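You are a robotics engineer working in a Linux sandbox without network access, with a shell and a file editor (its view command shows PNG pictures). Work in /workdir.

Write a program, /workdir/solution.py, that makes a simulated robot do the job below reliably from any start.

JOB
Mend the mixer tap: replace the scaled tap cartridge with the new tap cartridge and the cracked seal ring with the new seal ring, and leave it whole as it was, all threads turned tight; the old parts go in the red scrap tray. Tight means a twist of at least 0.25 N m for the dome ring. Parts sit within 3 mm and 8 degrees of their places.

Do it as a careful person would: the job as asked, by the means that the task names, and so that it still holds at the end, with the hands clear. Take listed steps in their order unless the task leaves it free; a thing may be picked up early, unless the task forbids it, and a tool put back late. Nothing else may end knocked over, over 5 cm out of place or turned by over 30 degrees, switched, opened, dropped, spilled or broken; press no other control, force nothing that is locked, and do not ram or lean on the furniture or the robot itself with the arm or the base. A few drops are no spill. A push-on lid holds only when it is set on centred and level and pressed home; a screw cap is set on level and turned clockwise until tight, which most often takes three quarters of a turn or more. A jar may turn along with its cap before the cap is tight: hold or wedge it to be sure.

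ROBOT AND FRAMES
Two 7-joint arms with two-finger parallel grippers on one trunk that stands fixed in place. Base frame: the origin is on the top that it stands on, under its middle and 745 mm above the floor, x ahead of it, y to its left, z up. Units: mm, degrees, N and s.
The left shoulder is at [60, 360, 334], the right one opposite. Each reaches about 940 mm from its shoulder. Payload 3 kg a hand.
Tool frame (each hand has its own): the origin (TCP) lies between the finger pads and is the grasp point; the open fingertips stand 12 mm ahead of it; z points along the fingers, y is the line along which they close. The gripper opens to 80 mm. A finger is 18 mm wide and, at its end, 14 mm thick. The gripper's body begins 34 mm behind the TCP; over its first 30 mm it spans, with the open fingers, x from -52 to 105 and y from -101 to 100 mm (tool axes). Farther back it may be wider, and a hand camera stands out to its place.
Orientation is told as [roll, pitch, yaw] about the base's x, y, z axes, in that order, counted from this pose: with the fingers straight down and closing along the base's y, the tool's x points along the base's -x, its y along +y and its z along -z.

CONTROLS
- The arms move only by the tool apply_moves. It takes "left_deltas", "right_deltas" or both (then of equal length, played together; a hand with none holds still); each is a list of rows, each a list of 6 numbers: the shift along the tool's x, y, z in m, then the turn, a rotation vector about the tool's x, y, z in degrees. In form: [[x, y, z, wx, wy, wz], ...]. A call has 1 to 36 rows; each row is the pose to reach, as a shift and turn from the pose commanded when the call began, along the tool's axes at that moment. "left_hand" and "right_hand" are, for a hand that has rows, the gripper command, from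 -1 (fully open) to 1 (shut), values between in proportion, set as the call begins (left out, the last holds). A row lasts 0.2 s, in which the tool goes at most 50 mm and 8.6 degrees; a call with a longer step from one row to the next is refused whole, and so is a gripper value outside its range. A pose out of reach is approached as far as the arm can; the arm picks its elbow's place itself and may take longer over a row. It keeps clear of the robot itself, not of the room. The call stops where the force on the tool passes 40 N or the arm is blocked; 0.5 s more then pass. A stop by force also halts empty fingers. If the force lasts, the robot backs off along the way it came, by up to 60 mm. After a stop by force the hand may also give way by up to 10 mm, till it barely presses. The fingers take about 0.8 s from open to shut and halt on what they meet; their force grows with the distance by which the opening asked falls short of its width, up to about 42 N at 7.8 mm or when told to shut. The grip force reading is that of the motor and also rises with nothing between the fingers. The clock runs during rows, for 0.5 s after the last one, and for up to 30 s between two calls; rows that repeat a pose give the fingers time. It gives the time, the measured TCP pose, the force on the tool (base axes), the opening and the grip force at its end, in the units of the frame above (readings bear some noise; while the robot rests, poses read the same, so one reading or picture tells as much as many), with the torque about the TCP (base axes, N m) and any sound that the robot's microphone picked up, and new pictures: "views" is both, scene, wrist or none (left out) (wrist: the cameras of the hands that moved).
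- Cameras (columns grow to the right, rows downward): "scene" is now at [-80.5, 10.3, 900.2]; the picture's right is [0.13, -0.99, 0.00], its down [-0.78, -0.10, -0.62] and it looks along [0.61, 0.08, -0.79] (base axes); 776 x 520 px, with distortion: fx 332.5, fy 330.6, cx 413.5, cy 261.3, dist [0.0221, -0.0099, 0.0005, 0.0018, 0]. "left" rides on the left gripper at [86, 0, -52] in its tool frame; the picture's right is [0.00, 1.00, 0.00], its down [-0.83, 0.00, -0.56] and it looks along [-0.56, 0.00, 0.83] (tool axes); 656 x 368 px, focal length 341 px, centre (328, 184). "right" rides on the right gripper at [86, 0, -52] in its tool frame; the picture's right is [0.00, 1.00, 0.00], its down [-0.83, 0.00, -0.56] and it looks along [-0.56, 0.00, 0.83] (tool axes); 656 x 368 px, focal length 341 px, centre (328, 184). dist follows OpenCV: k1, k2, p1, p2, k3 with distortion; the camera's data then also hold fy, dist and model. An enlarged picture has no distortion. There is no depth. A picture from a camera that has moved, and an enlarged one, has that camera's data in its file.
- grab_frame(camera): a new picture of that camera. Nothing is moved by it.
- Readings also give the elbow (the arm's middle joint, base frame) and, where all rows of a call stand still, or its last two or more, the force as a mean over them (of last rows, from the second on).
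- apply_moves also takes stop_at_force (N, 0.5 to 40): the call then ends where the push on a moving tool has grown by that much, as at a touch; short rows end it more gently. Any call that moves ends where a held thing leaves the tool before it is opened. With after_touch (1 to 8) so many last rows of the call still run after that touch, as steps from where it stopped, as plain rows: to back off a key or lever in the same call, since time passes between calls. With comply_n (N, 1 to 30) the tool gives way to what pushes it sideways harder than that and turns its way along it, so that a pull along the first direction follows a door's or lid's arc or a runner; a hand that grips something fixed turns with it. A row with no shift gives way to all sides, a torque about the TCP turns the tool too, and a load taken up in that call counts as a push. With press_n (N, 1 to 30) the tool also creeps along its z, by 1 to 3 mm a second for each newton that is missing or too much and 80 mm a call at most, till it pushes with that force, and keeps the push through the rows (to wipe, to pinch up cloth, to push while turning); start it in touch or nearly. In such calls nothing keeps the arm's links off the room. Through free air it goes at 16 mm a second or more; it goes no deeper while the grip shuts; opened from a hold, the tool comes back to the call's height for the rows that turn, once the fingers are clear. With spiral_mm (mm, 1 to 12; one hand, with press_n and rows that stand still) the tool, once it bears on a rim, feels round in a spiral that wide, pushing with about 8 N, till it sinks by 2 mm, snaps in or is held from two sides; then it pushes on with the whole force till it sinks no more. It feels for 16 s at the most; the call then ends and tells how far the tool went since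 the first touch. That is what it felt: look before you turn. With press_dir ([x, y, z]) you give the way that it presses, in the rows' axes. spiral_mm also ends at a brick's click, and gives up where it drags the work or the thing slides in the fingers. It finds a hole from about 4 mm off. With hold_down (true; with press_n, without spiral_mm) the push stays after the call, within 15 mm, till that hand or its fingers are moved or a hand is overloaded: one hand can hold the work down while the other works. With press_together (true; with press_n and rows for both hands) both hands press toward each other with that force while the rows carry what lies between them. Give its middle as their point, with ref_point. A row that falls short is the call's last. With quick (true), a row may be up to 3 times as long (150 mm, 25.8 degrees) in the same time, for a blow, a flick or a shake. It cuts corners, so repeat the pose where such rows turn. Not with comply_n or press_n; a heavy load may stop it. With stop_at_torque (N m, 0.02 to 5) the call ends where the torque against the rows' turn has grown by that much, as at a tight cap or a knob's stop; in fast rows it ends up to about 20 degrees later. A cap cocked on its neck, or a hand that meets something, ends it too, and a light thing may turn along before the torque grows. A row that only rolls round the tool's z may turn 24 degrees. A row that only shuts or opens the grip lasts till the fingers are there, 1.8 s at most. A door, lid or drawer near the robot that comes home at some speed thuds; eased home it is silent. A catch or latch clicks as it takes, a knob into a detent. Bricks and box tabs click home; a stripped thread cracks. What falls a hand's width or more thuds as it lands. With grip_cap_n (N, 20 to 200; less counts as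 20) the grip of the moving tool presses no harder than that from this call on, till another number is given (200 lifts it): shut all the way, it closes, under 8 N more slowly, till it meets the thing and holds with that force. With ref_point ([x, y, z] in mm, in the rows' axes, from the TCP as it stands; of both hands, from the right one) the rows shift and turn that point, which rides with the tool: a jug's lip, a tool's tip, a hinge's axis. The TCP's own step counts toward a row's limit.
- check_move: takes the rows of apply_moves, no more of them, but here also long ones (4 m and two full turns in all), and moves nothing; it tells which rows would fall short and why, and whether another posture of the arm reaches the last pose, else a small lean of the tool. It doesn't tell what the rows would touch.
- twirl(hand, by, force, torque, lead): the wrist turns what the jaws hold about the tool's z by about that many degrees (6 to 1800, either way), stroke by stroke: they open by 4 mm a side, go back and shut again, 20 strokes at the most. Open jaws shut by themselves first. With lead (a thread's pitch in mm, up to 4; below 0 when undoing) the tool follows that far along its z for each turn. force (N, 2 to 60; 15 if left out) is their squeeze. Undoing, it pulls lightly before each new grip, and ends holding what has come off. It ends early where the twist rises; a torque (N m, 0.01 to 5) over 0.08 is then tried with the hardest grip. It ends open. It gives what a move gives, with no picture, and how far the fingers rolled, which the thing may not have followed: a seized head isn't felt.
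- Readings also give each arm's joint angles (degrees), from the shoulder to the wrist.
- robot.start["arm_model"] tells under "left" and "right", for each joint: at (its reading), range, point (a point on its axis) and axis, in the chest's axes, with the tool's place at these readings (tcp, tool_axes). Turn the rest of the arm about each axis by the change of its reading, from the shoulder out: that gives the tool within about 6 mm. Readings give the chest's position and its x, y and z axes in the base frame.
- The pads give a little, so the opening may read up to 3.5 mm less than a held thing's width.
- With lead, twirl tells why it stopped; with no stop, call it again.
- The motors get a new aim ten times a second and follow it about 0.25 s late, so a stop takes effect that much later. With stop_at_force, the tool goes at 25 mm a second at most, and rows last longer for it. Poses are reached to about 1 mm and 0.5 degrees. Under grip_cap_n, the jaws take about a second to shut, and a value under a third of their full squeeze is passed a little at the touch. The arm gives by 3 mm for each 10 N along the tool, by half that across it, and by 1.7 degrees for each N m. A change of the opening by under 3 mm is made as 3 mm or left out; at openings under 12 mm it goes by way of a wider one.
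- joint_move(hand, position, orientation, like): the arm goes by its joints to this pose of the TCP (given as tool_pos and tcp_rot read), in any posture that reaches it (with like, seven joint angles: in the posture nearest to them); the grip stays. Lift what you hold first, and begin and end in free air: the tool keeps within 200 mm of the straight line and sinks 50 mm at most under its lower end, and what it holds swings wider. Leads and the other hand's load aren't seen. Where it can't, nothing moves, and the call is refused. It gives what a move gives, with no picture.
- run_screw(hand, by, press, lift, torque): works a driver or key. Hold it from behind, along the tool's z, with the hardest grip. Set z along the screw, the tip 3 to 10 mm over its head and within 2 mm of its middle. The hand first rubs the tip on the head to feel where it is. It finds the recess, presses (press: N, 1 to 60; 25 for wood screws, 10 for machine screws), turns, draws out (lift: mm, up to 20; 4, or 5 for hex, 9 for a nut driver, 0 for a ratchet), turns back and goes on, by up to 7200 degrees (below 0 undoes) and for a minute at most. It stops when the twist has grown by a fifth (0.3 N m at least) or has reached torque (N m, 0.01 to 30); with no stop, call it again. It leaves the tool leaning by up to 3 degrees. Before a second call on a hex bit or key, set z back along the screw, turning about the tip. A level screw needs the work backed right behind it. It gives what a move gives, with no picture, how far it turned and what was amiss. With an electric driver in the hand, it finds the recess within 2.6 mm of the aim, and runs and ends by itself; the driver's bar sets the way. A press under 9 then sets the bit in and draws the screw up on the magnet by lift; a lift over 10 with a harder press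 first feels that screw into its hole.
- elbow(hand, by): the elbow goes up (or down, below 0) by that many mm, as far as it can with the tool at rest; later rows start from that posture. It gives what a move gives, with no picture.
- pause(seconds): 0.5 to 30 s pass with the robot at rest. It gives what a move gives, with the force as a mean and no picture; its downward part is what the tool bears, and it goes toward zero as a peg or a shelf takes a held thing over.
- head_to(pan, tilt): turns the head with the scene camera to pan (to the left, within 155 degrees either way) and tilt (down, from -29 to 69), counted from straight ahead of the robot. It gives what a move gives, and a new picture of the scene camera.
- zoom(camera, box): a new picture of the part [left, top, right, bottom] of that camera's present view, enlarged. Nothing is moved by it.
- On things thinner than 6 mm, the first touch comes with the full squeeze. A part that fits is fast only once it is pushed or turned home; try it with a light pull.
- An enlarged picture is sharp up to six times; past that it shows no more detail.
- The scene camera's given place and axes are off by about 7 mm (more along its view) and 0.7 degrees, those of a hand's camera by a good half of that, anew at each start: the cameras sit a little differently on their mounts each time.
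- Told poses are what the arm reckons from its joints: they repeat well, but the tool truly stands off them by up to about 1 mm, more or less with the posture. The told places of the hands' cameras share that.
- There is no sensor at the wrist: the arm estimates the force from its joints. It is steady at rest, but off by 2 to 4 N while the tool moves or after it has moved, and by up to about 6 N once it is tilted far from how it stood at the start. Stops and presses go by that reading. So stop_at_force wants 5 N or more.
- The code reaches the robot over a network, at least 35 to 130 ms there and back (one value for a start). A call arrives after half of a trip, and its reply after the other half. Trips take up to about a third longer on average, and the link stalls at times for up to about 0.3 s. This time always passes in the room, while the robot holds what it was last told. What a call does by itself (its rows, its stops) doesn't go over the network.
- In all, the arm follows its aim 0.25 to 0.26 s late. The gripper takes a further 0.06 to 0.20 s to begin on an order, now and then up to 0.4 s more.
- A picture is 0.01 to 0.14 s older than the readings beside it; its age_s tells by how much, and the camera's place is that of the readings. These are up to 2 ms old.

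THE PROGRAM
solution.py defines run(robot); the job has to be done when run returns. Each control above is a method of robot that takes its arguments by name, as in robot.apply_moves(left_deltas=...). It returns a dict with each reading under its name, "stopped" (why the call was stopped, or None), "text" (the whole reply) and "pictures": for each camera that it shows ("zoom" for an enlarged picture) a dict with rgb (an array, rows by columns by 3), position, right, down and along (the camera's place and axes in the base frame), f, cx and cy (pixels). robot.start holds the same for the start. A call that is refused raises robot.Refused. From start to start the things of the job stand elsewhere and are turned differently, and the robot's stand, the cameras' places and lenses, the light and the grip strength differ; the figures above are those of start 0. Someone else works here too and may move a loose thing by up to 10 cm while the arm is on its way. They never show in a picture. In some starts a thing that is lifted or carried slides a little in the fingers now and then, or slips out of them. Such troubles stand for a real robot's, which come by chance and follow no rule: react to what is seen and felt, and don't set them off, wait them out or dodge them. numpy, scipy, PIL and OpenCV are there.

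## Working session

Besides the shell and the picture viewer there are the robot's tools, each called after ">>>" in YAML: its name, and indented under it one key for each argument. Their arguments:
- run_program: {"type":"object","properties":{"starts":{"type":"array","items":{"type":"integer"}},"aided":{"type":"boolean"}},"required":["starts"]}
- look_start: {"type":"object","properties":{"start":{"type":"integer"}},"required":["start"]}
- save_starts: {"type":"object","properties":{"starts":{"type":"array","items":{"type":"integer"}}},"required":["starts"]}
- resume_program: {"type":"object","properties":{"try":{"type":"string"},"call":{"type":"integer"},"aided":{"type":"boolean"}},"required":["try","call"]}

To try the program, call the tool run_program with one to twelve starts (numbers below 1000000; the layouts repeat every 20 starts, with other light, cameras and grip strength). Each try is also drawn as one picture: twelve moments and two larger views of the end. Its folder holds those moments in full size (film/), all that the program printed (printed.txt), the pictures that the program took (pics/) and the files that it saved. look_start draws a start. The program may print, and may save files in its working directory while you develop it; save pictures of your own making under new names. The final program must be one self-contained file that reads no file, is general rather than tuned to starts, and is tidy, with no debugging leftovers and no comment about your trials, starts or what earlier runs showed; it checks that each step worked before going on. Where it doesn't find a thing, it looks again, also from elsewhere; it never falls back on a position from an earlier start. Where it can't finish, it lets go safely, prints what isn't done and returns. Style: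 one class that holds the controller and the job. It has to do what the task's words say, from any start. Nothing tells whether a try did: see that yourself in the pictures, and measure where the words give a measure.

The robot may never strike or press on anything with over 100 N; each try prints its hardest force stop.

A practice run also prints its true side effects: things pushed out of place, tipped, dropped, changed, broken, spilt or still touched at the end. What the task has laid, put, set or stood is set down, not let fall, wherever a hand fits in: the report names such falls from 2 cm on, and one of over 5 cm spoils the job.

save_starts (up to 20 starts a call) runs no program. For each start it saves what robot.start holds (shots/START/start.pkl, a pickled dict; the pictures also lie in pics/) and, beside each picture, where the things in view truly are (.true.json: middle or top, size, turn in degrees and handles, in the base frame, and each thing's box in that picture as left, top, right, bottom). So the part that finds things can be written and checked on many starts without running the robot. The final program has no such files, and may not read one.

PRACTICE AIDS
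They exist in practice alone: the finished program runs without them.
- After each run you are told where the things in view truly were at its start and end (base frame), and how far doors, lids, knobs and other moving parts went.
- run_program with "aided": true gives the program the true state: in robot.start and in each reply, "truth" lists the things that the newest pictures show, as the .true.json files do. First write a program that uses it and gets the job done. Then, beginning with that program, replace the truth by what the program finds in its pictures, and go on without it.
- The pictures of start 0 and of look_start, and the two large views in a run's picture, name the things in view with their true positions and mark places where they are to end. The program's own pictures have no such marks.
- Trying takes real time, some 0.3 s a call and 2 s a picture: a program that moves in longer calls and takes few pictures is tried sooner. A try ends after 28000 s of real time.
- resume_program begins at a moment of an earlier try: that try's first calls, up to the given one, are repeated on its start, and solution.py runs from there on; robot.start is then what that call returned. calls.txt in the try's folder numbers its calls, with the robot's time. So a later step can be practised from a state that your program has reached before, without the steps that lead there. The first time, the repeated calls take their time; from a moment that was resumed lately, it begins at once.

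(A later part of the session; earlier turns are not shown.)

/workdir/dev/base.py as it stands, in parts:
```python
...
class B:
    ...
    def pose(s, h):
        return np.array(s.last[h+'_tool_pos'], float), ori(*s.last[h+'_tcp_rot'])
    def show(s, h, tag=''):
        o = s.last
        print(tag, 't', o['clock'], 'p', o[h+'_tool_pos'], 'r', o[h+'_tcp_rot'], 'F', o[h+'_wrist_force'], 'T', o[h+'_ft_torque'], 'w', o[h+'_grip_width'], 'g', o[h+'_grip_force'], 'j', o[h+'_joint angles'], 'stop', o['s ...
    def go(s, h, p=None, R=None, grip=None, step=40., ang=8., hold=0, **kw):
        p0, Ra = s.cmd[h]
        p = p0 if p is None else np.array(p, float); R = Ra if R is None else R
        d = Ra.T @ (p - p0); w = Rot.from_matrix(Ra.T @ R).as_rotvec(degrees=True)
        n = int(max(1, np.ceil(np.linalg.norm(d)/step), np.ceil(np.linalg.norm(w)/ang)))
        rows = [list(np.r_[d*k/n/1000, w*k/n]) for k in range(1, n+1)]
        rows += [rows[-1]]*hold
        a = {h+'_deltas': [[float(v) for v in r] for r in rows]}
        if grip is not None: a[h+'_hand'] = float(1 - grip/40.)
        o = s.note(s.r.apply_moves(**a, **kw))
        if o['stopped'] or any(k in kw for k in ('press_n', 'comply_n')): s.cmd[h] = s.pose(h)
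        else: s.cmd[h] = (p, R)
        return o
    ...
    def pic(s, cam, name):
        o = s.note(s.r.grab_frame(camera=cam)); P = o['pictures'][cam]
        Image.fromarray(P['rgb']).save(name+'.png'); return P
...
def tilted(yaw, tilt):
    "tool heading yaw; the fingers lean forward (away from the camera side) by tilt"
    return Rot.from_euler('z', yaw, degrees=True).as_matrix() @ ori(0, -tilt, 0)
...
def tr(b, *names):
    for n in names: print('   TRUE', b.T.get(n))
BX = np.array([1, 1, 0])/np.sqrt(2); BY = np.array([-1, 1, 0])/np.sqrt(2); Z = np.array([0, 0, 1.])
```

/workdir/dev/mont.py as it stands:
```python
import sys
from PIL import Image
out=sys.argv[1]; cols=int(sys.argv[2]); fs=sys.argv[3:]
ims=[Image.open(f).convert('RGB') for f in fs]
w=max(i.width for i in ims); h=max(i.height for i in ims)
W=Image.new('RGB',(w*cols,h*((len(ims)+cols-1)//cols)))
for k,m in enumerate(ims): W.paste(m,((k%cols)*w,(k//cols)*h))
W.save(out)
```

>>> resume_program:
  try: "006_start0"
  call: 68
  aided: true

```text
start 0: the program ran to its end; ended at 221 s after 44 calls; force stops 1, the hardest at 40 N; side effects: none; picture: runs/007_start0/film.png
truly, at the start (base frame, mm): tap cartridge middle [479.0, 140.0, 46.0], turned -72.0 degrees; seal ring middle [612.0, 202.0, 23.0], turned 45.0 degrees; dome ring middle [502.0, 21.0, 98.0], turned 45.0 degrees; tap lever middle [525.0, -2.0, 131.0], turned 45.0 degrees; red scrap tray top [674.0, 90.0, 16.0], turned 45.0 degrees; tap body middle [521.0, 2.0, 54.0], turned 45.0 degrees; mixer tap board middle [513.0, 11.0, 11.0], turned 45.0 degrees; scrap tray middle [674.0, 90.0, 25.0], turned 45.0 degrees; mixer tap leaflet middle [270.0, 176.0, 133.0], turned 44.0 degrees; blue pyjama top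 middle [421.0, 582.0, 39.0], its own corners (two of the hem, then the upper outer ends) [[609.0, 566.0, 2.0], [404.0, 769.0, 2.0], [387.0, 647.0, 47.0], [481.0, 546.0, 47.0]], the middle of its top edge [491.0, 654.0, 47.0], 43% lying open
truly, at the end (base frame, mm): tap cartridge middle [479.0, 140.0, 46.0], turned -71.0 degrees; seal ring middle [612.0, 202.0, 23.0], turned 45.0 degrees; dome ring middle [468.0, -100.0, 24.0], turned -5.0 degrees; tap lever middle [371.0, -104.0, 28.0], turned 173.0 degrees; scaled tap cartridge middle [657.0, 70.0, 50.0], turned 44.0 degrees; cracked seal ring middle [699.0, 114.0, 19.0], turned 45.0 degrees; red scrap tray top [677.0, 92.0, 16.0], turned 45.0 degrees; tap body middle [521.0, 3.0, 54.0], turned 46.0 degrees; mixer tap board middle [513.0, 11.0, 11.0], turned 45.0 degrees; scrap tray middle [677.0, 92.0, 25.0], turned 45.0 degrees; mixer tap leaflet middle [270.0, 176.0, 133.0], turned 44.0 degrees; blue pyjama top middle [421.0, 582.0, 39.0], its own corners (two of the hem, then the upper outer ends) [[609.0, 566.0, 2.0], [404.0, 769.0, 2.0], [387.0, 647.0, 47.0], [481.0, 546.0, 47.0]], the middle of its top edge [491.0, 654.0, 47.0], 43% lying open
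1, -26.2, 72.4, -90.0] stop None []
 t 174.6 p [694.9, 111.6, 31.6] r [0.2, 0.0, 135.2] F [1.0, 1.6, 0.5] T [-0.22, 0.12, 0.21] w 17.0 g 41.9 j [25.4, 75.6, 25.1, 44.3, -27.2, 64.3, -90.5] stop None []
   TRUE {'name': 'cracked seal ring', 'centre': [699.0, 114.0, 19.0], 'size': [37.0, 37.0, 6.0], 'yaw': 45.0, 'tilt': 0, 'foot_top_z': [16.0, 22.0]}
grip t 184.2 p [503.1, 21.8, 122.9] r [0.2, 0.0, 135.1] F [-1.1, -1.2, 0.8] T [0.01, 0.09, -0.04] w 22.6 g 42.2 j [6.8, 28.8, 34.4, 118.8, -25.1, 39.8, -77.6] stop None []
pull t 186.3 p [503.1, 21.8, 126.3] r [0.2, 0.0, 135.1] F [1.4, 0.4, -1.7] T [-0.07, 0.1, -0.05] w 22.6 g 42.2 j [6.6, 28.4, 34.6, 118.8, -24.8, 40.1, -77.8] stop None []
pull t 187.5 p [503.0, 21.6, 129.1] r [0.2, 0.0, 135.1] F [1.6, 0.4, -1.4] T [-0.06, 0.21, -0.14] w 22.6 g 41.4 j [6.4, 28.1, 34.9, 118.8, -24.5, 40.4, -78.0] stop None []
pull t 188.7 p [503.0, 21.7, 131.5] r [0.2, 0.0, 135.1] F [-0.3, 1.1, 0.5] T [-0.06, 0.03, -0.1] w 22.6 g 42.4 j [6.2, 27.7, 35.1, 118.9, -24.2, 40.6, -78.1] stop None []
pull t 189.8 p [503.0, 21.9, 135.2] r [0.2, 0.0, 135.1] F [0.8, 0.8, -1.0] T [-0.12, 0.06, -0.04] w 22.6 g 41.8 j [6.0, 27.3, 35.4, 118.9, -23.9, 41.0, -78.4] stop None []
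lift t 191.4 p [502.7, 21.5, 175.7] r [0.1, 0.0, 135.1] F [-0.5, 2.1, 0.4] T [-0.26, -0.03, -0.13] w 22.6 g 41.8 j [3.8, 22.7, 38.2, 118.7, -19.7, 45.0, -81.1] stop None []
   TRUE {'name': 'scaled tap cartridge', 'centre': [504.0, 21.0, 152.0], 'size': [35.0, 38.0, 68.0], 'yaw': 44.0, 'tilt': 2, 'foot_top_z': [117.0, 186.0]}
   TRUE {'name': 'tap body', 'centre': [521.0, 3.0, 54.0], 'size': [110.0, 143.0, 84.0], 'yaw': 46.0, 'tilt': 0, 'foot_top_z': [12.0, 96.0]}
 t 194.3 p [656.5, 72.6, 175.0] r [0.2, 0.0, 135.2] F [0.1, 2.3, 0.3] T [-0.39, -0.03, 0.06] w 22.6 g 41.9 j [14.3, 47.9, 30.7, 76.4, -25.2, 62.7, -86.9] stop None []
 t 196.3 p [656.8, 72.3, 76.4] r [0.1, 0.0, 135.2] F [-0.4, 1.4, 1.1] T [-0.25, 0.23, -0.01] w 22.6 g 42.1 j [16.2, 56.2, 27.4, 76.2, -28.1, 54.4, -85.6] stop None []
   TRUE {'name': 'scaled tap cartridge', 'centre': [657.0, 70.0, 50.0], 'size': [35.0, 38.0, 68.0], 'yaw': 44.0, 'tilt': 0, 'foot_top_z': [16.0, 84.0]}
 t 209.8 p [539.8, 292.7, 355.9] r [0.2, -50.1, -90.2] F [0.0, -2.1, -2.0] T [-0.13, 0.0, -0.22] w 79.9 g 0.0 j [5.0, -7.9, -13.3, 130.0, 50.0, 74.7, -119.8] stop None []
 t 220.9 p [560.3, 520.1, 399.8] r [0.1, 0.1, 0.1] F [0.2, -0.8, 0.3] T [0.08, 0.01, 0.05] w 79.9 g 0.2 j [-6.4, -6.3, -10.9, 115.6, -1.4, 70.6, -16.6] stop None []
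```

```bash
cd /workdir/runs/007_start0 && head -9 printed.txt | cut -c1-220; cat calls.txt | tail -44 | tr '\n' ';'; python3 ../../dev/mont.py /workdir/v.png 2 a0.png a1.png a2.png a5.png a6.png a7.png a8.png a9.png;  python3 ../../dev/mont.py /workdir/v2.png 2 h0.png h1.png h2.png h3.png h4.png h5.png
```

```text
 t 162.3 p [502.3, 21.4, 108.3] r [0.0, 0.2, 135.1] F [0.7, 0.8, 0.3] T [-0.25, 0.23, -0.03] w 56.2 g 0.0 j [7.5, 30.4, 33.3, 118.9, -27.0, 38.2, -76.2] stop None []
grip t 164.6 p [502.2, 21.3, 108.4] r [0.0, 0.2, 135.1] F [0.0, 0.7, 0.2] T [-0.24, 0.13, -0.01] w 35.5 g 41.5 j [7.5, 30.3, 33.3, 118.9, -27.0, 38.2, -76.1] stop None []
lift t 166.0 p [502.8, 21.3, 114.0] r [0.0, 0.2, 135.0] F [-0.4, 1.9, -0.3] T [-0.46, -0.04, 0.01] w 35.5 g 41.4 j [7.2, 29.7, 33.8, 118.9, -26.5, 38.7, -76.5] stop None []
lift t 168.4 p [502.5, 21.7, 155.1] r [0.2, 0.0, 135.1] F [-0.7, -1.9, 0.7] T [0.15, 0.11, 0.01] w 17.0 g 42.1 j [4.7, 25.1, 37.1, 118.9, -22.0, 43.0, -79.5] stop None []
   TRUE {'name': 'cracked seal ring', 'centre': [503.0, 22.0, 142.0], 'size': [37.0, 37.0, 6.0], 'yaw': 45.0, 'tilt': 1, 'foot_top_z': [139.0, 146.0]}
   TRUE {'name': 'scaled tap cartridge', 'centre': [504.0, 20.0, 98.0], 'size': [35.0, 38.0, 68.0], 'yaw': 45.0, 'tilt': 0, 'foot_top_z': [64.0, 132.0]}
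 t 172.3 p [695.4, 112.0, 154.7] r [0.2, 0.0, 135.1] F [0.6, 0.4, -1.8] T [-0.18, 0.22, 0.04] w 17.0 g 42.3 j [23.3, 63.6, 27.9, 49.1, -26.2, 72.4, -90.0] stop None []
 t 174.6 p [694.9, 111.6, 31.6] r [0.2, 0.0, 135.2] F [1.0, 1.6, 0.5] T [-0.22, 0.12, 0.21] w 17.0 g 41.9 j [25.4, 75.6, 25.1, 44.3, -27.2, 64.3, -90.5] stop None []
   TRUE {'name': 'cracked seal ring', 'centre': [699.0, 114.0, 19.0], 'size': [37.0, 37.0, 6.0], 'yaw': 45.0, 'tilt': 0, 'foot_top_z': [16.0, 22.0]}
69 162.3 s apply_moves;70 162.3 s grab_frame;71 164.6 s apply_moves;72 164.7 s grab_frame;73 166.0 s apply_moves;74 168.4 s apply_moves;75 168.4 s grab_frame;76 172.3 s apply_moves;77 174.6 s apply_moves;78 176.4 s apply_moves;79 177.8 s apply_moves;80 177.8 s grab_frame;81 180.5 s apply_moves;82 180.6 s grab_frame;83 182.1 s apply_moves;84 184.2 s apply_moves;85 184.3 s grab_frame;86 186.3 s apply_moves;87 187.5 s apply_moves;88 188.7 s apply_moves;89 189.8 s apply_moves;90 191.4 s apply_moves;91 191.4 s grab_frame;92 194.3 s apply_moves;93 196.3 s apply_moves;94 198.0 s apply_moves;95 199.2 s apply_moves;96 199.2 s grab_frame;97 200.9 s apply_moves;98 201.0 s grab_frame;99 201.2 s zoom;100 205.4 s apply_moves;101 208.4 s apply_moves;102 209.8 s apply_moves;103 209.8 s grab_frame;104 210.0 s zoom;105 213.1 s apply_moves;106 213.1 s grab_frame;107 213.3 s zoom;108 215.6 s apply_moves;109 215.7 s grab_frame;110 215.9 s zoom;111 217.9 s apply_moves;112 220.9 s apply_moves;
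```

View /workdir/v.png

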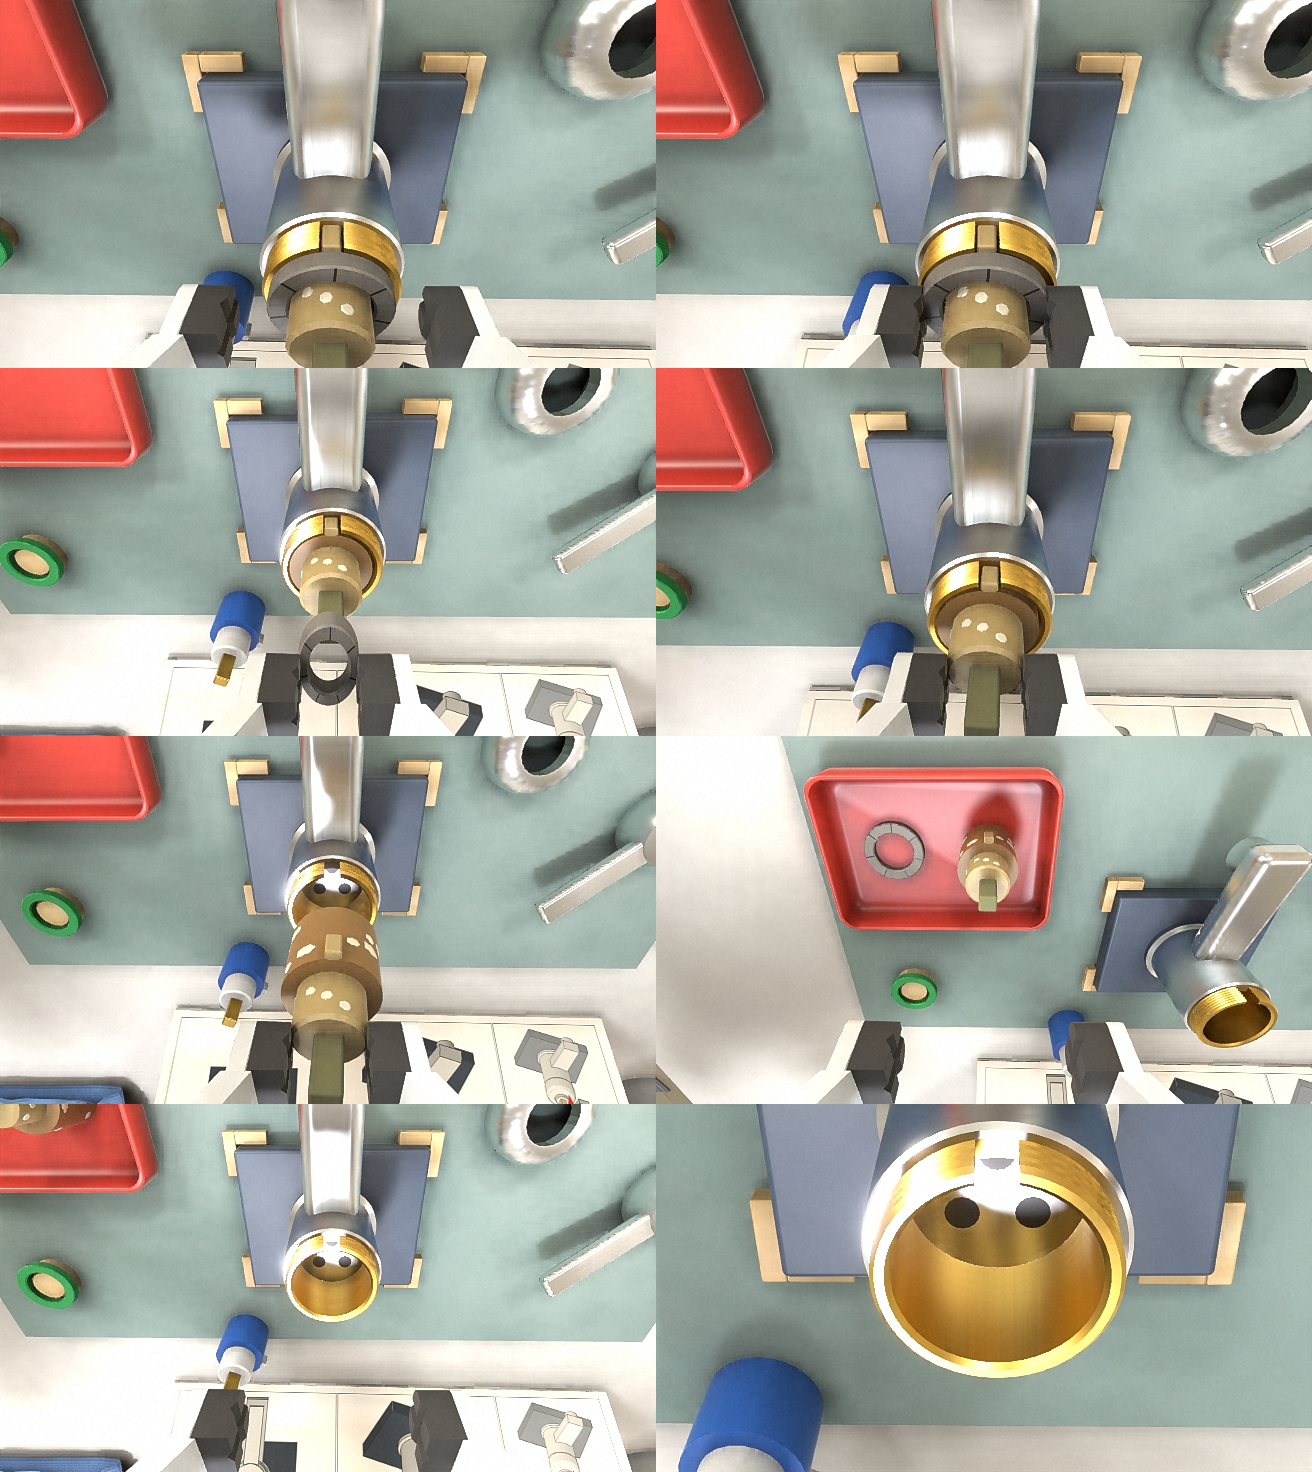

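View /workdir/v2.png

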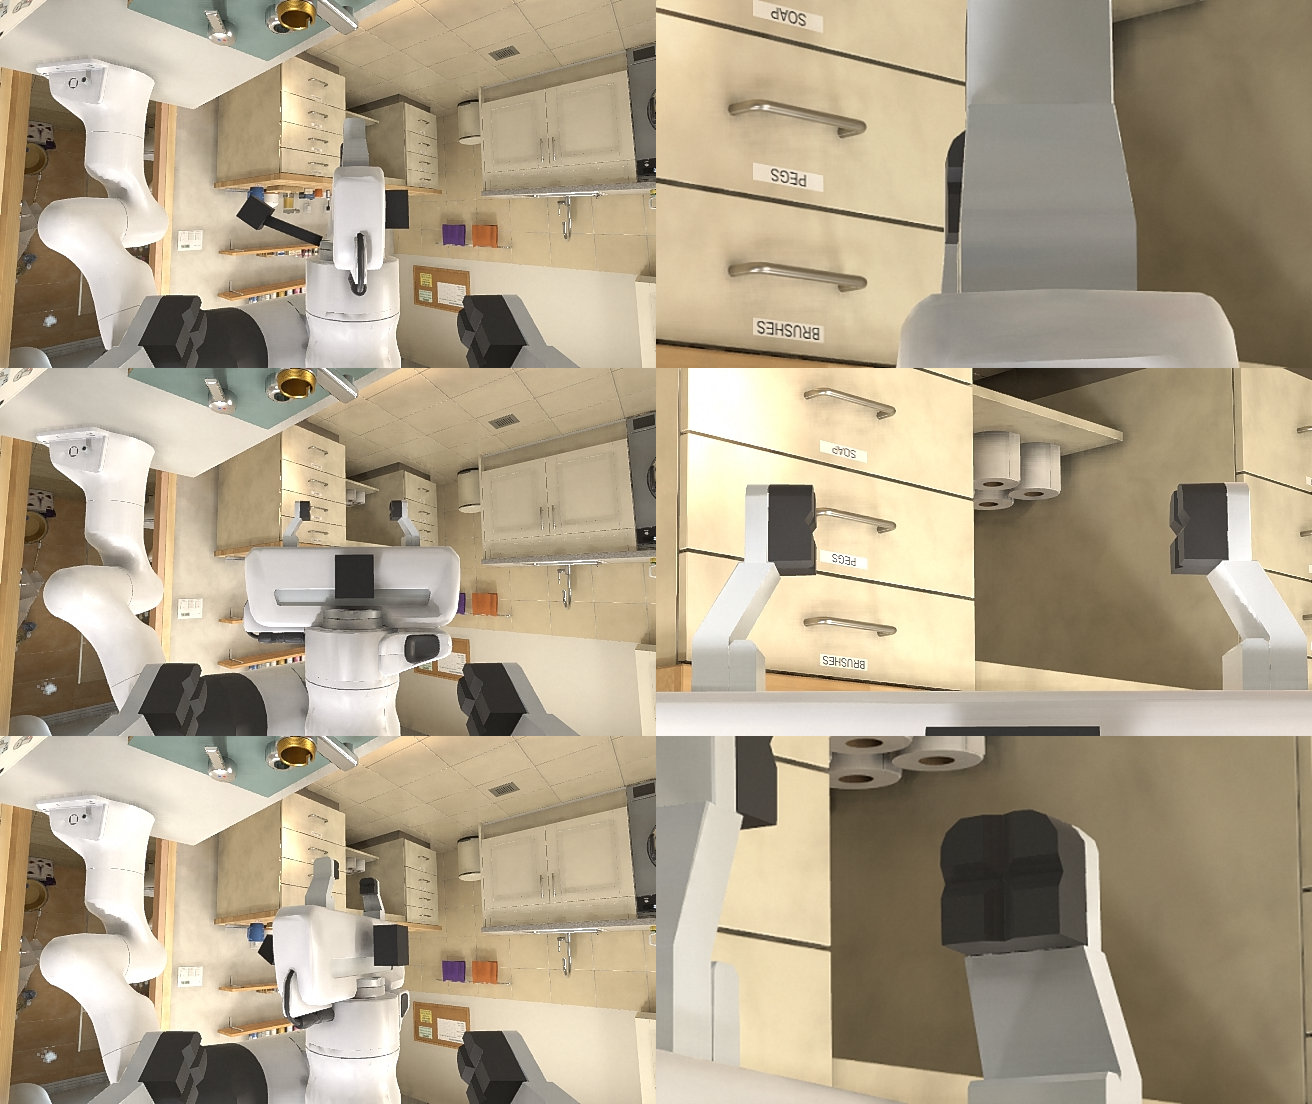

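```bash
cd /workdir && python3 - <<'EOF'
s=open('dev/base.py').read()
s=s.replace("        if o['stopped'] or any","        if o['stopped']: print('   STOP', o['clock'], o['stopped'][:150])\n        if o['stopped'] or any")
open('dev/base.py','w').write(s)
EOF
cat > dev/e3.py <<'EOF'
def run(robot):
    b = B(robot); h = 'right'
    A = np.array([502.4, 21.8, 0]); C = np.array([479, 140, 0.]); S = np.array([612, 202, 0.])
    R = tilted(109, 0)
    b.go(h, C + 170*Z, R, grip=40); b.go(h, C + 75*Z, step=20); b.show(h); b.pic(h, 'a0')
    b.go(h, grip=0, hold=4); b.show(h, 'grip'); b.pic(h, 'a1'); tr(b, 'tap cartridge')
    b.go(h, C + 180*Z, step=15); b.show(h)
    R = tilted(225.5, 0)
    b.go(h, A + 180*Z, R, step=15); b.show(h); b.go(h, A + 164*Z, step=8); b.show(h); b.pic(h, 'a2'); tr(b, 'tap cartridge')
    b.go(h, A + 127*Z, step=2, stop_at_force=12); b.show(h, 'in'); b.pic(h, 'a3'); tr(b, 'tap cartridge')
    b.go(h, grip=40, hold=2); b.go(h, A + 170*Z); b.go(h, A + 170*Z, tilted(135, 0)); b.pic(h, 'a4'); tr(b, 'tap cartridge', 'tap body')
    R = tilted(180, 0)
    b.go(h, S + 170*Z, R, grip=50); b.go(h, S + 28*Z, step=20); b.show(h); b.pic(h, 'a5')
    b.go(h, grip=33, hold=4); b.show(h, 'grip'); b.pic(h, 'a6')
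    b.go(h, S + 60*Z, step=8); b.show(h); b.pic(h, 'a7'); tr(b, 'seal ring')
EOF
cat dev/base.py dev/e3.py > solution.py
```

```text
(no output)
```

>>> resume_program:
  try: "007_start0"
  call: 112
  aided: true

```text
start 0: the program ran to its end; ended at 245 s after 22 calls; force stops 0; side effects: mixer seal is still touched; picture: runs/008_start0/film.png
truly, at the start (base frame, mm): tap cartridge middle [479.0, 140.0, 46.0], turned -72.0 degrees; seal ring middle [612.0, 202.0, 23.0], turned 45.0 degrees; dome ring middle [502.0, 21.0, 98.0], turned 45.0 degrees; tap lever middle [525.0, -2.0, 131.0], turned 45.0 degrees; red scrap tray top [674.0, 90.0, 16.0], turned 45.0 degrees; tap body middle [521.0, 2.0, 54.0], turned 45.0 degrees; mixer tap board middle [513.0, 11.0, 11.0], turned 45.0 degrees; scrap tray middle [674.0, 90.0, 25.0], turned 45.0 degrees; mixer tap leaflet middle [270.0, 176.0, 133.0], turned 44.0 degrees; blue pyjama top middle [421.0, 582.0, 39.0], its own corners (two of the hem, then the upper outer ends) [[609.0, 566.0, 2.0], [404.0, 769.0, 2.0], [387.0, 647.0, 47.0], [481.0, 546.0, 47.0]], the middle of its top edge [491.0, 654.0, 47.0], 43% lying open
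truly, at the end (base frame, mm): tap cartridge middle [483.0, 121.0, 46.0], turned -52.0 degrees; seal ring middle [612.0, 202.0, 52.0], turned 43.0 degrees; dome ring middle [468.0, -100.0, 24.0], turned -5.0 degrees; tap lever middle [371.0, -104.0, 28.0], turned 173.0 degrees; scaled tap cartridge middle [503.0, 20.0, 98.0], turned 45.0 degrees; cracked seal ring middle [580.0, 43.0, 33.0], turned 46.0 degrees; red scrap tray top [659.0, 77.0, 16.0], turned 46.0 degrees; scrap tray middle [659.0, 77.0, 25.0], turned 46.0 degrees; tap body middle [521.0, 2.0, 54.0], turned 45.0 degrees; mixer tap board middle [513.0, 11.0, 11.0], turned 45.0 degrees; mixer tap leaflet middle [270.0, 176.0, 133.0], turned 44.0 degrees; blue pyjama top middle [421.0, 582.0, 39.0], its own corners (two of the hem, then the upper outer ends) [[609.0, 566.0, 2.0], [404.0, 769.0, 2.0], [387.0, 647.0, 47.0], [481.0, 546.0, 47.0]], the middle of its top edge [491.0, 654.0, 47.0], 43% lying open
08.9] F [0.7, 0.2, -0.6] T [0.02, 0.12, 0.07] w 8.1 g 42.0 j [15.4, 34.6, 39.6, 102.0, -27.0, 53.3, -42.3] stop None []
   STOP 228.0 stopped in row 5 (right hand): the held thing left the tool; the commanded pose is now the measured one
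 t 228.0 p [486.2, 107.6, 179.5] r [-0.1, 0.0, 141.3] F [-0.6, -0.1, -0.2] T [-0.17, 0.02, -0.09] w 0.0 g 32.5 j [6.6, 33.7, 45.6, 106.8, -30.1, 52.2, -74.7] stop stopped in row 5 (right hand): the held thing left the tool; the commanded pose is now the measured one [('heard', 'thud')]
 t 231.0 p [502.7, 21.8, 164.2] r [-0.1, 0.0, 141.2] F [-1.4, 0.7, -1.1] T [-0.26, 0.09, 0.02] w 0.0 g 32.6 j [-4.2, 27.4, 46.7, 118.5, -28.1, 45.4, -81.7] stop None [('heard', 'thud')]
   TRUE {'name': 'tap cartridge', 'centre': [483.0, 121.0, 46.0], 'size': [35.0, 38.0, 68.0], 'yaw': -52.0, 'tilt': 0, 'foot_top_z': [12.0, 80.0]}
   STOP 234.2 stopped in row 13 (right hand): the force on the tool changed by as much as was asked; the commanded pose now lies on the row's line, as far along as 
in t 234.2 p [502.5, 22.0, 143.6] r [0.0, 0.0, 141.3] F [0.1, 0.1, 1.1] T [-0.18, 0.21, 0.02] w 0.0 g 32.7 j [-2.6, 29.6, 44.6, 118.5, -30.3, 43.5, -80.3] stop stopped in row 13 (right hand): the force on the tool changed by as much as was asked; the commanded pose now lies on the row's line, as far along as the tool got [('heard', 'thud')]
   TRUE {'name': 'tap cartridge', 'centre': [483.0, 121.0, 46.0], 'size': [35.0, 38.0, 68.0], 'yaw': -52.0, 'tilt': 0, 'foot_top_z': [12.0, 80.0]}
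   TRUE {'name': 'tap cartridge', 'centre': [483.0, 121.0, 46.0], 'size': [35.0, 38.0, 68.0], 'yaw': -52.0, 'tilt': 0, 'foot_top_z': [12.0, 80.0]}
   TRUE {'name': 'tap body', 'centre': [521.0, 2.0, 54.0], 'size': [110.0, 143.0, 84.0], 'yaw': 45.0, 'tilt': 0, 'foot_top_z': [12.0, 96.0]}
 t 241.6 p [612.1, 202.2, 28.2] r [0.1, 0.2, 179.7] F [-0.2, 0.8, -0.5] T [-0.25, 0.07, 0.02] w 50.0 g 0.2 j [29.2, 77.4, 36.3, 46.5, -39.8, 65.3, -122.2] stop None [('heard', 'thud')]
grip t 243.8 p [612.6, 201.3, 28.1] r [0.2, 0.2, -179.8] F [1.7, -2.0, -1.5] T [-0.1, 0.12, 0.13] w 34.8 g 6.9 j [29.1, 77.3, 36.4, 46.6, -39.9, 65.2, -122.7] stop None [('heard', 'thud')]
 t 245.4 p [612.0, 201.8, 60.0] r [0.1, 0.1, -179.8] F [-1.4, 3.4, 0.1] T [-0.34, 0.0, 0.05] w 33.3 g 1.8 j [28.0, 73.4, 37.0, 49.7, -39.2, 66.5, -122.1] stop None [('heard', 'thud')]
   TRUE {'name': 'seal ring', 'centre': [612.0, 202.0, 52.0], 'size': [37.0, 37.0, 6.0], 'yaw': 43.0, 'tilt': 2, 'foot_top_z': [48.0, 56.0]}
```

```bash
cd /workdir/runs/008_start0 && head -5 printed.txt | cut -c1-220; cat calls.txt | tail -68 | tr '\n' ';'; python3 ../../dev/mont.py /workdir/v.png 2 a0.png a1.png a2.png a5.png a6.png a7.png
```

```text
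 t 222.3 p [479.4, 140.3, 74.9] r [0.0, 0.2, 109.0] F [0.2, 1.9, 1.3] T [-0.11, 0.15, 0.03] w 40.0 g 0.1 j [19.5, 45.0, 33.6, 101.3, -34.3, 44.4, -38.3] stop None []
grip t 224.5 p [479.3, 140.3, 74.4] r [0.0, 0.2, 109.0] F [-0.5, 1.8, 0.5] T [-0.07, 0.13, -0.05] w 8.1 g 41.9 j [19.5, 45.0, 33.6, 101.3, -34.3, 44.4, -38.2] stop None []
   TRUE {'name': 'tap cartridge', 'centre': [479.0, 140.0, 46.0], 'size': [35.0, 38.0, 68.0], 'yaw': -71.0, 'tilt': 0, 'foot_top_z': [12.0, 80.0]}
 t 226.6 p [479.1, 140.0, 179.4] r [0.0, 0.2, 108.9] F [0.7, 0.2, -0.6] T [0.02, 0.12, 0.07] w 8.1 g 42.0 j [15.4, 34.6, 39.6, 102.0, -27.0, 53.3, -42.3] stop None []
   STOP 228.0 stopped in row 5 (right hand): the held thing left the tool; the commanded pose is now the measured one
67 159.0 s zoom;68 160.9 s apply_moves;69 162.3 s apply_moves;70 162.3 s grab_frame;71 164.6 s apply_moves;72 164.7 s grab_frame;73 166.0 s apply_moves;74 168.4 s apply_moves;75 168.4 s grab_frame;76 171.0 s apply_moves;77 173.3 s apply_moves;78 175.1 s apply_moves;79 176.5 s apply_moves;80 176.5 s grab_frame;81 178.4 s apply_moves;82 178.5 s grab_frame;83 180.0 s apply_moves;84 182.1 s apply_moves;85 182.2 s grab_frame;86 183.5 s apply_moves;87 184.6 s apply_moves;88 185.8 s apply_moves;89 187.0 s apply_moves;90 188.5 s apply_moves;91 188.6 s grab_frame;92 191.5 s apply_moves;93 193.4 s apply_moves;94 195.4 s apply_moves;95 196.5 s apply_moves;96 196.6 s grab_frame;97 198.4 s apply_moves;98 198.5 s grab_frame;99 198.7 s zoom;100 202.8 s apply_moves;101 205.7 s apply_moves;102 207.1 s apply_moves;103 207.2 s grab_frame;104 207.3 s zoom;105 210.5 s apply_moves;106 210.6 s grab_frame;107 210.8 s zoom;108 213.1 s apply_moves;109 213.1 s grab_frame;110 213.3 s zoom;111 215.2 s apply_moves;112 218.2 s apply_moves;113 220.7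 s apply_moves;114 222.3 s apply_moves;115 222.3 s grab_frame;116 224.5 s apply_moves;117 224.5 s grab_frame;118 226.6 s apply_moves;119 228.0 s apply_moves;120 231.0 s apply_moves;121 231.0 s grab_frame;122 234.2 s apply_moves;123 234.3 s grab_frame;124 236.0 s apply_moves;125 236.7 s apply_moves;126 237.5 s apply_moves;127 237.6 s grab_frame;128 239.5 s apply_moves;129 241.6 s apply_moves;130 241.7 s grab_frame;131 243.8 s apply_moves;132 243.8 s grab_frame;133 245.4 s apply_moves;134 245.4 s grab_frame;
```

View /workdir/v.png

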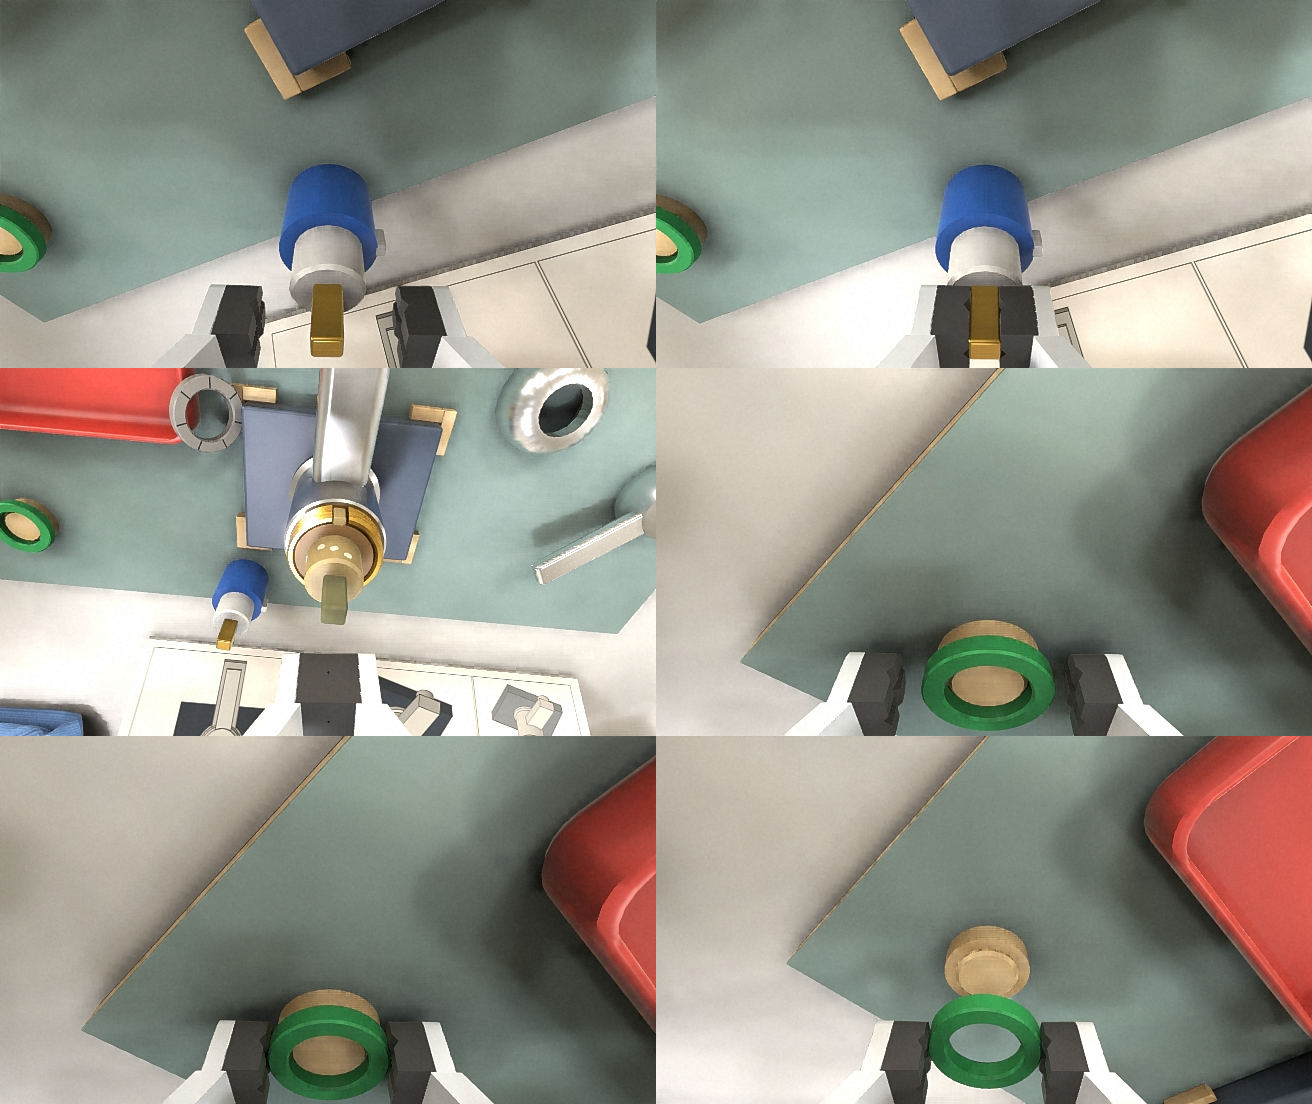

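```bash
cd /workdir && cat > dev/e4.py <<'EOF'
def run(robot):
    b = B(robot); h = 'right'
    A = np.array([431.6, 21.4, 0]); R = tilted(135, 0)
    T = np.array(b.T['scrap tray']['centre'])*[1, 1, 0]
    def go(*a, **k):
        o = b.go(h, *a, **k)
        if o['stopped'] and 'left the tool' in o['stopped']: raise SystemExit
    b.go('left', [560, 520, 400])
    go(A + 260*Z, R); b.pic(h, 's0'); go(A + 170*Z, R); b.pic(h, 's1')
    go(A + 127*Z, grip=62, step=15); go(grip=0, hold=4); b.show(h, 'lever')
    go(A + 139*Z, step=2); b.show(h, 'pulled'); go(A + 152*Z, step=6)
    PL = A - 115*BX + 0*BY; PD = A - 115*BX - 80*BY
    go(PL + 152*Z, tilted(45, 0), step=15); go(PL + 24.5*Z, step=15); b.show(h, 'park'); go(grip=62, hold=2)
    go(PL + 90*Z); b.pic(h, 's2'); tr(b, 'tap lever'); go(PL + 170*Z); go(A + 170*Z, R); b.pic(h, 's3')
    z = 98; go(A + z*Z, tilted(45, 0), step=15)
    for k in range(9):
        go(grip=0, hold=3); z += 0.75
        go(A + z*Z, tilted(135, 0), ang=23); go(A + z*Z, tilted(224, 0), ang=23); b.show(h, 'turned')
        if k > 3:
            go(A + (z+4)*Z, hold=1); b.show(h, 'pull')
            if b.pose(h)[0][2] > z + 2.5: break
            go(A + z*Z)
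        go(grip=60, hold=1); go(A + z*Z, tilted(45, 0), ang=23)
    go(A + 150*Z, step=6); go(A + 150*Z, R, ang=15); go(PD + 150*Z, tilted(45, 0), step=15); b.pic(h, 's4'); tr(b, 'dome ring')
    go(PD + 24*Z, step=15); b.show(h, 'park'); go(grip=62, hold=2); go(PD + 90*Z); b.pic(h, 's5'); tr(b, 'dome ring')
    go(PD + 170*Z); go(A + 170*Z, R); b.pic(h, 's6')
    go(A + 108.5*Z, grip=50, step=15); go(grip=28, hold=3); b.show(h, 'old seal'); go(A + 152*Z, step=8); b.show(h)
    go(T + 20*BX + 152*Z, step=15); go(T + 20*BX + 30*Z, step=15); go(grip=42, hold=2); go(T + 20*BX + 170*Z); go(A + 170*Z); b.pic(h, 's7'); tr(b, 'cracked seal ring')
    go(A + 127*Z, grip=30, step=15); go(grip=0, hold=4); b.show(h, 'old cart'); go(A + 170*Z, step=8)
    go(T - 30*BX + 170*Z, step=15); go(T - 30*BX + 79.5*Z, step=15); go(grip=30, hold=2); go(T - 30*BX + 170*Z); b.pic(h, 's8'); tr(b, 'scaled tap cartridge')
    go(A + 170*Z); b.pic(h, 's9'); tr(b, 'tap body'); go(A + 180*Z)
EOF
cat dev/base.py dev/e4.py > solution.py
```

```text
(no output)
```

>>> run_program:
  starts: [2,4]
  aided: true

```text
start 2: the program ran to its end; ended at 111 s after 70 calls; force stops 0; side effects: mixer old seal is still touched; picture: runs/009_start2/film.png
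truly, at the start (base frame, mm): tap cartridge middle [508.0, 147.0, 46.0], turned 19.0 degrees; seal ring middle [541.0, 202.0, 23.0], turned 45.0 degrees; dome ring middle [431.0, 21.0, 98.0], turned 45.0 degrees; tap lever middle [454.0, -2.0, 131.0], turned 45.0 degrees; red scrap tray top [603.0, 90.0, 16.0], turned 45.0 degrees; tap body middle [450.0, 2.0, 54.0], turned 45.0 degrees; mixer tap board middle [442.0, 11.0, 11.0], turned 45.0 degrees; scrap tray middle [603.0, 90.0, 25.0], turned 45.0 degrees; blue pyjama top middle [350.0, 582.0, 39.0], its own corners (two of the hem, then the upper outer ends) [[538.0, 566.0, 2.0], [334.0, 769.0, 2.0], [316.0, 647.0, 47.0], [410.0, 546.0, 47.0]], the middle of its top edge [420.0, 654.0, 47.0], 43% lying open
truly, at the end (base frame, mm): tap cartridge middle [508.0, 147.0, 46.0], turned 19.0 degrees; seal ring middle [541.0, 201.0, 23.0], turned 45.0 degrees; dome ring middle [407.0, -118.0, 24.0], turned 40.0 degrees; tap lever middle [329.0, -83.0, 28.0], turned -45.0 degrees; scaled tap cartridge middle [433.0, 19.0, 98.0], turned 45.0 degrees; cracked seal ring middle [432.0, 20.0, 139.0], turned 45.0 degrees; red scrap tray top [603.0, 90.0, 16.0], turned 45.0 degrees; tap body middle [450.0, 2.0, 54.0], turned 45.0 degrees; mixer tap board middle [442.0, 10.0, 11.0], turned 45.0 degrees; scrap tray middle [603.0, 90.0, 25.0], turned 45.0 degrees; mixer tap leaflet middle [248.0, 187.0, 133.0], turned 43.0 degrees; blue pyjama top middle [350.0, 582.0, 39.0], its own corners (two of the hem, then the upper outer ends) [[538.0, 566.0, 2.0], [334.0, 769.0, 2.0], [316.0, 647.0, 47.0], [410.0, 546.0, 47.0]], the middle of its top edge [420.0, 654.0, 47.0], 43% lying open
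 p [429.8, 21.2, 99.2] r [0.1, 0.0, -136.0] F [-3.7, 0.6, -0.4] T [0.14, -0.04, 0.02] w 48.6 g 48.8 j [16.5, 22.9, 27.8, 130.4, -21.0, 30.8, -163.4] stop None [('heard', 'pop')]
turned t 50.5 p [429.8, 21.2, 100.4] r [0.3, 0.0, -135.7] F [-6.5, -0.1, 0.3] T [-0.02, -0.06, 0.08] w 48.6 g 48.7 j [17.3, 22.5, 27.0, 130.5, -20.4, 30.8, -164.0] stop None [('heard', 'pop')]
turned t 59.1 p [429.8, 21.2, 101.2] r [-0.1, 0.0, -136.1] F [-4.9, -0.8, -0.3] T [0.2, -0.15, 0.07] w 48.6 g 48.8 j [15.8, 22.7, 28.5, 130.4, -20.7, 31.1, -163.6] stop None [('heard', 'pop')]
turned t 67.0 p [430.3, 21.5, 101.7] r [-0.1, 0.1, -136.1] F [-3.9, 0.0, 1.0] T [0.26, 0.1, 0.05] w 48.6 g 49.0 j [16.5, 22.5, 27.7, 130.5, -20.0, 30.8, -164.1] stop None [('heard', 'pop')]
pull t 68.0 p [430.3, 21.4, 101.7] r [-0.1, 0.0, -136.1] F [-0.9, 3.0, -8.9] T [0.28, 0.05, 0.03] w 48.6 g 48.6 j [16.5, 22.5, 27.8, 130.5, -20.0, 30.9, -164.0] stop None [('heard', 'pop')]
turned t 77.3 p [430.0, 21.1, 102.5] r [0.0, 0.2, -136.2] F [-1.1, -1.1, -0.5] T [-0.05, 0.17, 0.22] w 49.0 g 48.8 j [15.7, 22.5, 28.6, 130.6, -20.8, 30.9, -163.4] stop None [('heard', 'pop')]
pull t 78.3 p [430.1, 21.1, 102.5] r [0.0, 0.1, -136.2] F [-0.6, 0.5, -12.6] T [-0.07, 0.18, 0.18] w 49.0 g 48.5 j [15.7, 22.5, 28.6, 130.6, -20.8, 31.1, -163.4] stop None [('heard', 'pop')]
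turned t 88.2 p [430.9, 21.5, 103.6] r [-0.2, -0.1, -135.8] F [-3.5, -1.3, -0.2] T [-0.07, 0.08, 0.07] w 49.0 g 48.7 j [14.0, 22.9, 30.2, 130.2, -21.5, 31.6, -163.4] stop None [('heard', 'pop')]
pull t 89.2 p [431.8, 21.7, 107.5] r [-0.1, -0.1, -136.1] F [-0.8, 0.4, -2.3] T [-0.01, -0.05, -0.02] w 49.0 g 48.8 j [13.9, 22.4, 30.4, 130.2, -21.1, 32.1, -163.4] stop None [('heard', 'pop')]
   TRUE {'name': 'dome ring', 'centre': [407.0, -118.0, 150.0], 'size': [49.0, 49.0, 24.0], 'yaw': 40.0, 'tilt': 0, 'foot_top_z': [138.0, 162.0]}
park t 99.0 p [407.0, -116.6, 24.3] r [0.0, 0.1, 45.3] F [-1.0, 0.0, -1.3] T [0.03, 0.03, 0.05] w 49.0 g 49.2 j [28.1, 21.8, 4.7, 149.0, -10.6, 9.6, -2.3] stop None [('heard', 'pop')]
   TRUE {'name': 'dome ring', 'centre': [407.0, -118.0, 24.0], 'size': [49.0, 49.0, 24.0], 'yaw': 40.0, 'tilt': 0, 'foot_top_z': [12.0, 36.0]}
old seal t 109.4 p [431.0, 21.5, 108.4] r [0.1, 0.0, 135.1] F [-0.3, 0.4, -0.1] T [0.07, 0.05, 0.07] w 35.7 g 48.5 j [27.3, 19.8, 17.7, 130.8, -11.5, 30.8, -81.2] stop None [('heard', 'pop')]
   STOP 111.2 stopped in row 6 (right hand): the held thing left the tool; the commanded pose is now the measured one

start 4: the program ran to its end; ended at 115 s after 70 calls; force stops 0; side effects: none; picture: runs/009_start4/film.png
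truly, at the start (base frame, mm): tap cartridge middle [484.0, 123.0, 46.0], turned 74.0 degrees; seal ring middle [541.0, 202.0, 23.0], turned 45.0 degrees; dome ring middle [431.0, 21.0, 98.0], turned 45.0 degrees; tap lever middle [454.0, -2.0, 131.0], turned 45.0 degrees; red scrap tray top [603.0, 90.0, 16.0], turned 45.0 degrees; tap body middle [450.0, 2.0, 54.0], turned 45.0 degrees; mixer tap leaflet middle [237.0, 170.0, 133.0], turned 42.0 degrees; scrap tray middle [603.0, 90.0, 25.0], turned 45.0 degrees; mixer tap board middle [442.0, 11.0, 11.0], turned 45.0 degrees; blue pyjama top middle [350.0, 582.0, 39.0], its own corners (two of the hem, then the upper outer ends) [[538.0, 566.0, 2.0], [334.0, 769.0, 2.0], [316.0, 647.0, 47.0], [410.0, 546.0, 47.0]], the middle of its top edge [420.0, 654.0, 47.0], 43% lying open
truly, at the end (base frame, mm): tap cartridge middle [484.0, 123.0, 46.0], turned 74.0 degrees; seal ring middle [541.0, 202.0, 23.0], turned 45.0 degrees; dome ring middle [406.0, -117.0, 24.0], turned 43.0 degrees; tap lever middle [327.0, -82.0, 28.0], turned -45.0 degrees; scaled tap cartridge middle [432.0, 20.0, 98.0], turned 45.0 degrees; cracked seal ring middle [434.0, 23.0, 112.0], turned 46.0 degrees; red scrap tray top [603.0, 90.0, 16.0], turned 45.0 degrees; tap body middle [450.0, 3.0, 54.0], turned 45.0 degrees; mixer tap board middle [442.0, 11.0, 11.0], turned 45.0 degrees; scrap tray middle [603.0, 90.0, 25.0], turned 45.0 degrees; mixer tap leaflet middle [237.0, 170.0, 133.0], turned 42.0 degrees; blue pyjama top middle [350.0, 582.0, 39.0], its own corners (two of the hem, then the upper outer ends) [[538.0, 566.0, 2.0], [334.0, 769.0, 2.0], [316.0, 647.0, 47.0], [410.0, 546.0, 47.0]], the middle of its top edge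 [420.0, 654.0, 47.0], 43% lying open
430.3, 20.1, 99.1] r [0.0, 0.1, -135.6] F [-4.6, -3.3, -0.1] T [-0.15, 0.07, -0.12] w 48.6 g 36.0 j [10.6, 24.2, 33.2, 130.3, -25.5, 31.5, -160.9] stop None [('heard', 'pop')]
turned t 53.8 p [431.0, 20.8, 100.2] r [-0.1, 0.1, -135.7] F [-3.7, -3.9, 0.2] T [0.3, 0.15, -0.03] w 48.6 g 36.2 j [10.2, 24.3, 33.6, 130.2, -25.4, 31.7, -160.9] stop None [('heard', 'pop')]
turned t 62.8 p [430.6, 20.4, 101.0] r [0.2, 0.1, -135.6] F [-4.8, -3.9, -0.2] T [-0.12, 0.02, -0.02] w 48.6 g 35.9 j [10.4, 24.0, 33.5, 130.3, -25.6, 31.8, -160.8] stop None [('heard', 'pop')]
turned t 71.8 p [431.0, 20.8, 101.6] r [0.0, 0.1, -135.9] F [-1.2, 0.1, -2.3] T [0.24, -0.01, -0.03] w 48.6 g 35.9 j [10.5, 24.0, 33.4, 130.1, -25.0, 31.8, -160.9] stop None [('heard', 'pop')]
pull t 72.8 p [430.9, 20.7, 101.6] r [0.0, 0.1, -135.9] F [1.9, 3.5, -12.2] T [0.08, -0.17, -0.02] w 48.6 g 36.3 j [10.5, 24.0, 33.5, 130.1, -25.0, 31.9, -160.9] stop None [('heard', 'pop')]
turned t 81.9 p [430.9, 20.8, 102.9] r [-0.1, 0.1, -135.7] F [-4.1, -4.8, 0.4] T [0.0, -0.1, -0.09] w 48.6 g 35.9 j [10.1, 23.9, 33.8, 130.2, -24.9, 32.0, -161.2] stop None [('heard', 'pop')]
pull t 82.9 p [431.0, 20.8, 103.0] r [-0.1, 0.1, -135.8] F [-2.8, 1.0, -11.9] T [0.01, -0.12, -0.01] w 48.6 g 35.5 j [10.2, 23.8, 33.8, 130.2, -24.9, 32.0, -161.1] stop None [('heard', 'pop')]
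turned t 92.1 p [431.0, 20.6, 103.4] r [0.2, 0.0, -135.8] F [-1.6, -0.5, -1.2] T [0.13, 0.01, -0.07] w 48.9 g 35.8 j [10.5, 23.8, 33.6, 130.1, -25.1, 32.3, -160.9] stop None [('heard', 'pop')]
pull t 93.1 p [431.1, 20.9, 107.1] r [0.2, 0.0, -136.0] F [0.0, -0.3, -2.5] T [0.08, 0.02, -0.02] w 48.9 g 35.8 j [10.2, 23.2, 33.9, 130.1, -24.5, 32.7, -161.0] stop None [('heard', 'pop')]
   TRUE {'name': 'dome ring', 'centre': [407.0, -117.0, 150.0], 'size': [49.0, 49.0, 24.0], 'yaw': 43.0, 'tilt': 0, 'foot_top_z': [138.0, 162.0]}
park t 102.7 p [406.6, -116.9, 24.7] r [0.0, -0.1, 45.2] F [-0.6, -0.5, 2.0] T [0.06, -0.04, 0.06] w 48.9 g 36.0 j [24.0, 21.9, 7.5, 148.9, -16.7, 9.7, 2.2] stop None [('heard', 'pop')]
   TRUE {'name': 'dome ring', 'centre': [406.0, -117.0, 24.0], 'size': [49.0, 49.0, 24.0], 'yaw': 43.0, 'tilt': 0, 'foot_top_z': [12.0, 36.0]}
old seal t 112.9 p [430.9, 21.3, 109.3] r [0.1, -0.2, 135.1] F [1.6, 0.6, 1.7] T [-0.03, 0.13, -0.01] w 35.9 g 29.4 j [21.7, 20.5, 22.9, 130.7, -14.9, 31.3, -79.0] stop None [('heard', 'pop')]
   STOP 114.5 stopped in row 6 (right hand): the held thing left the tool; the commanded pose is now the measured one
```

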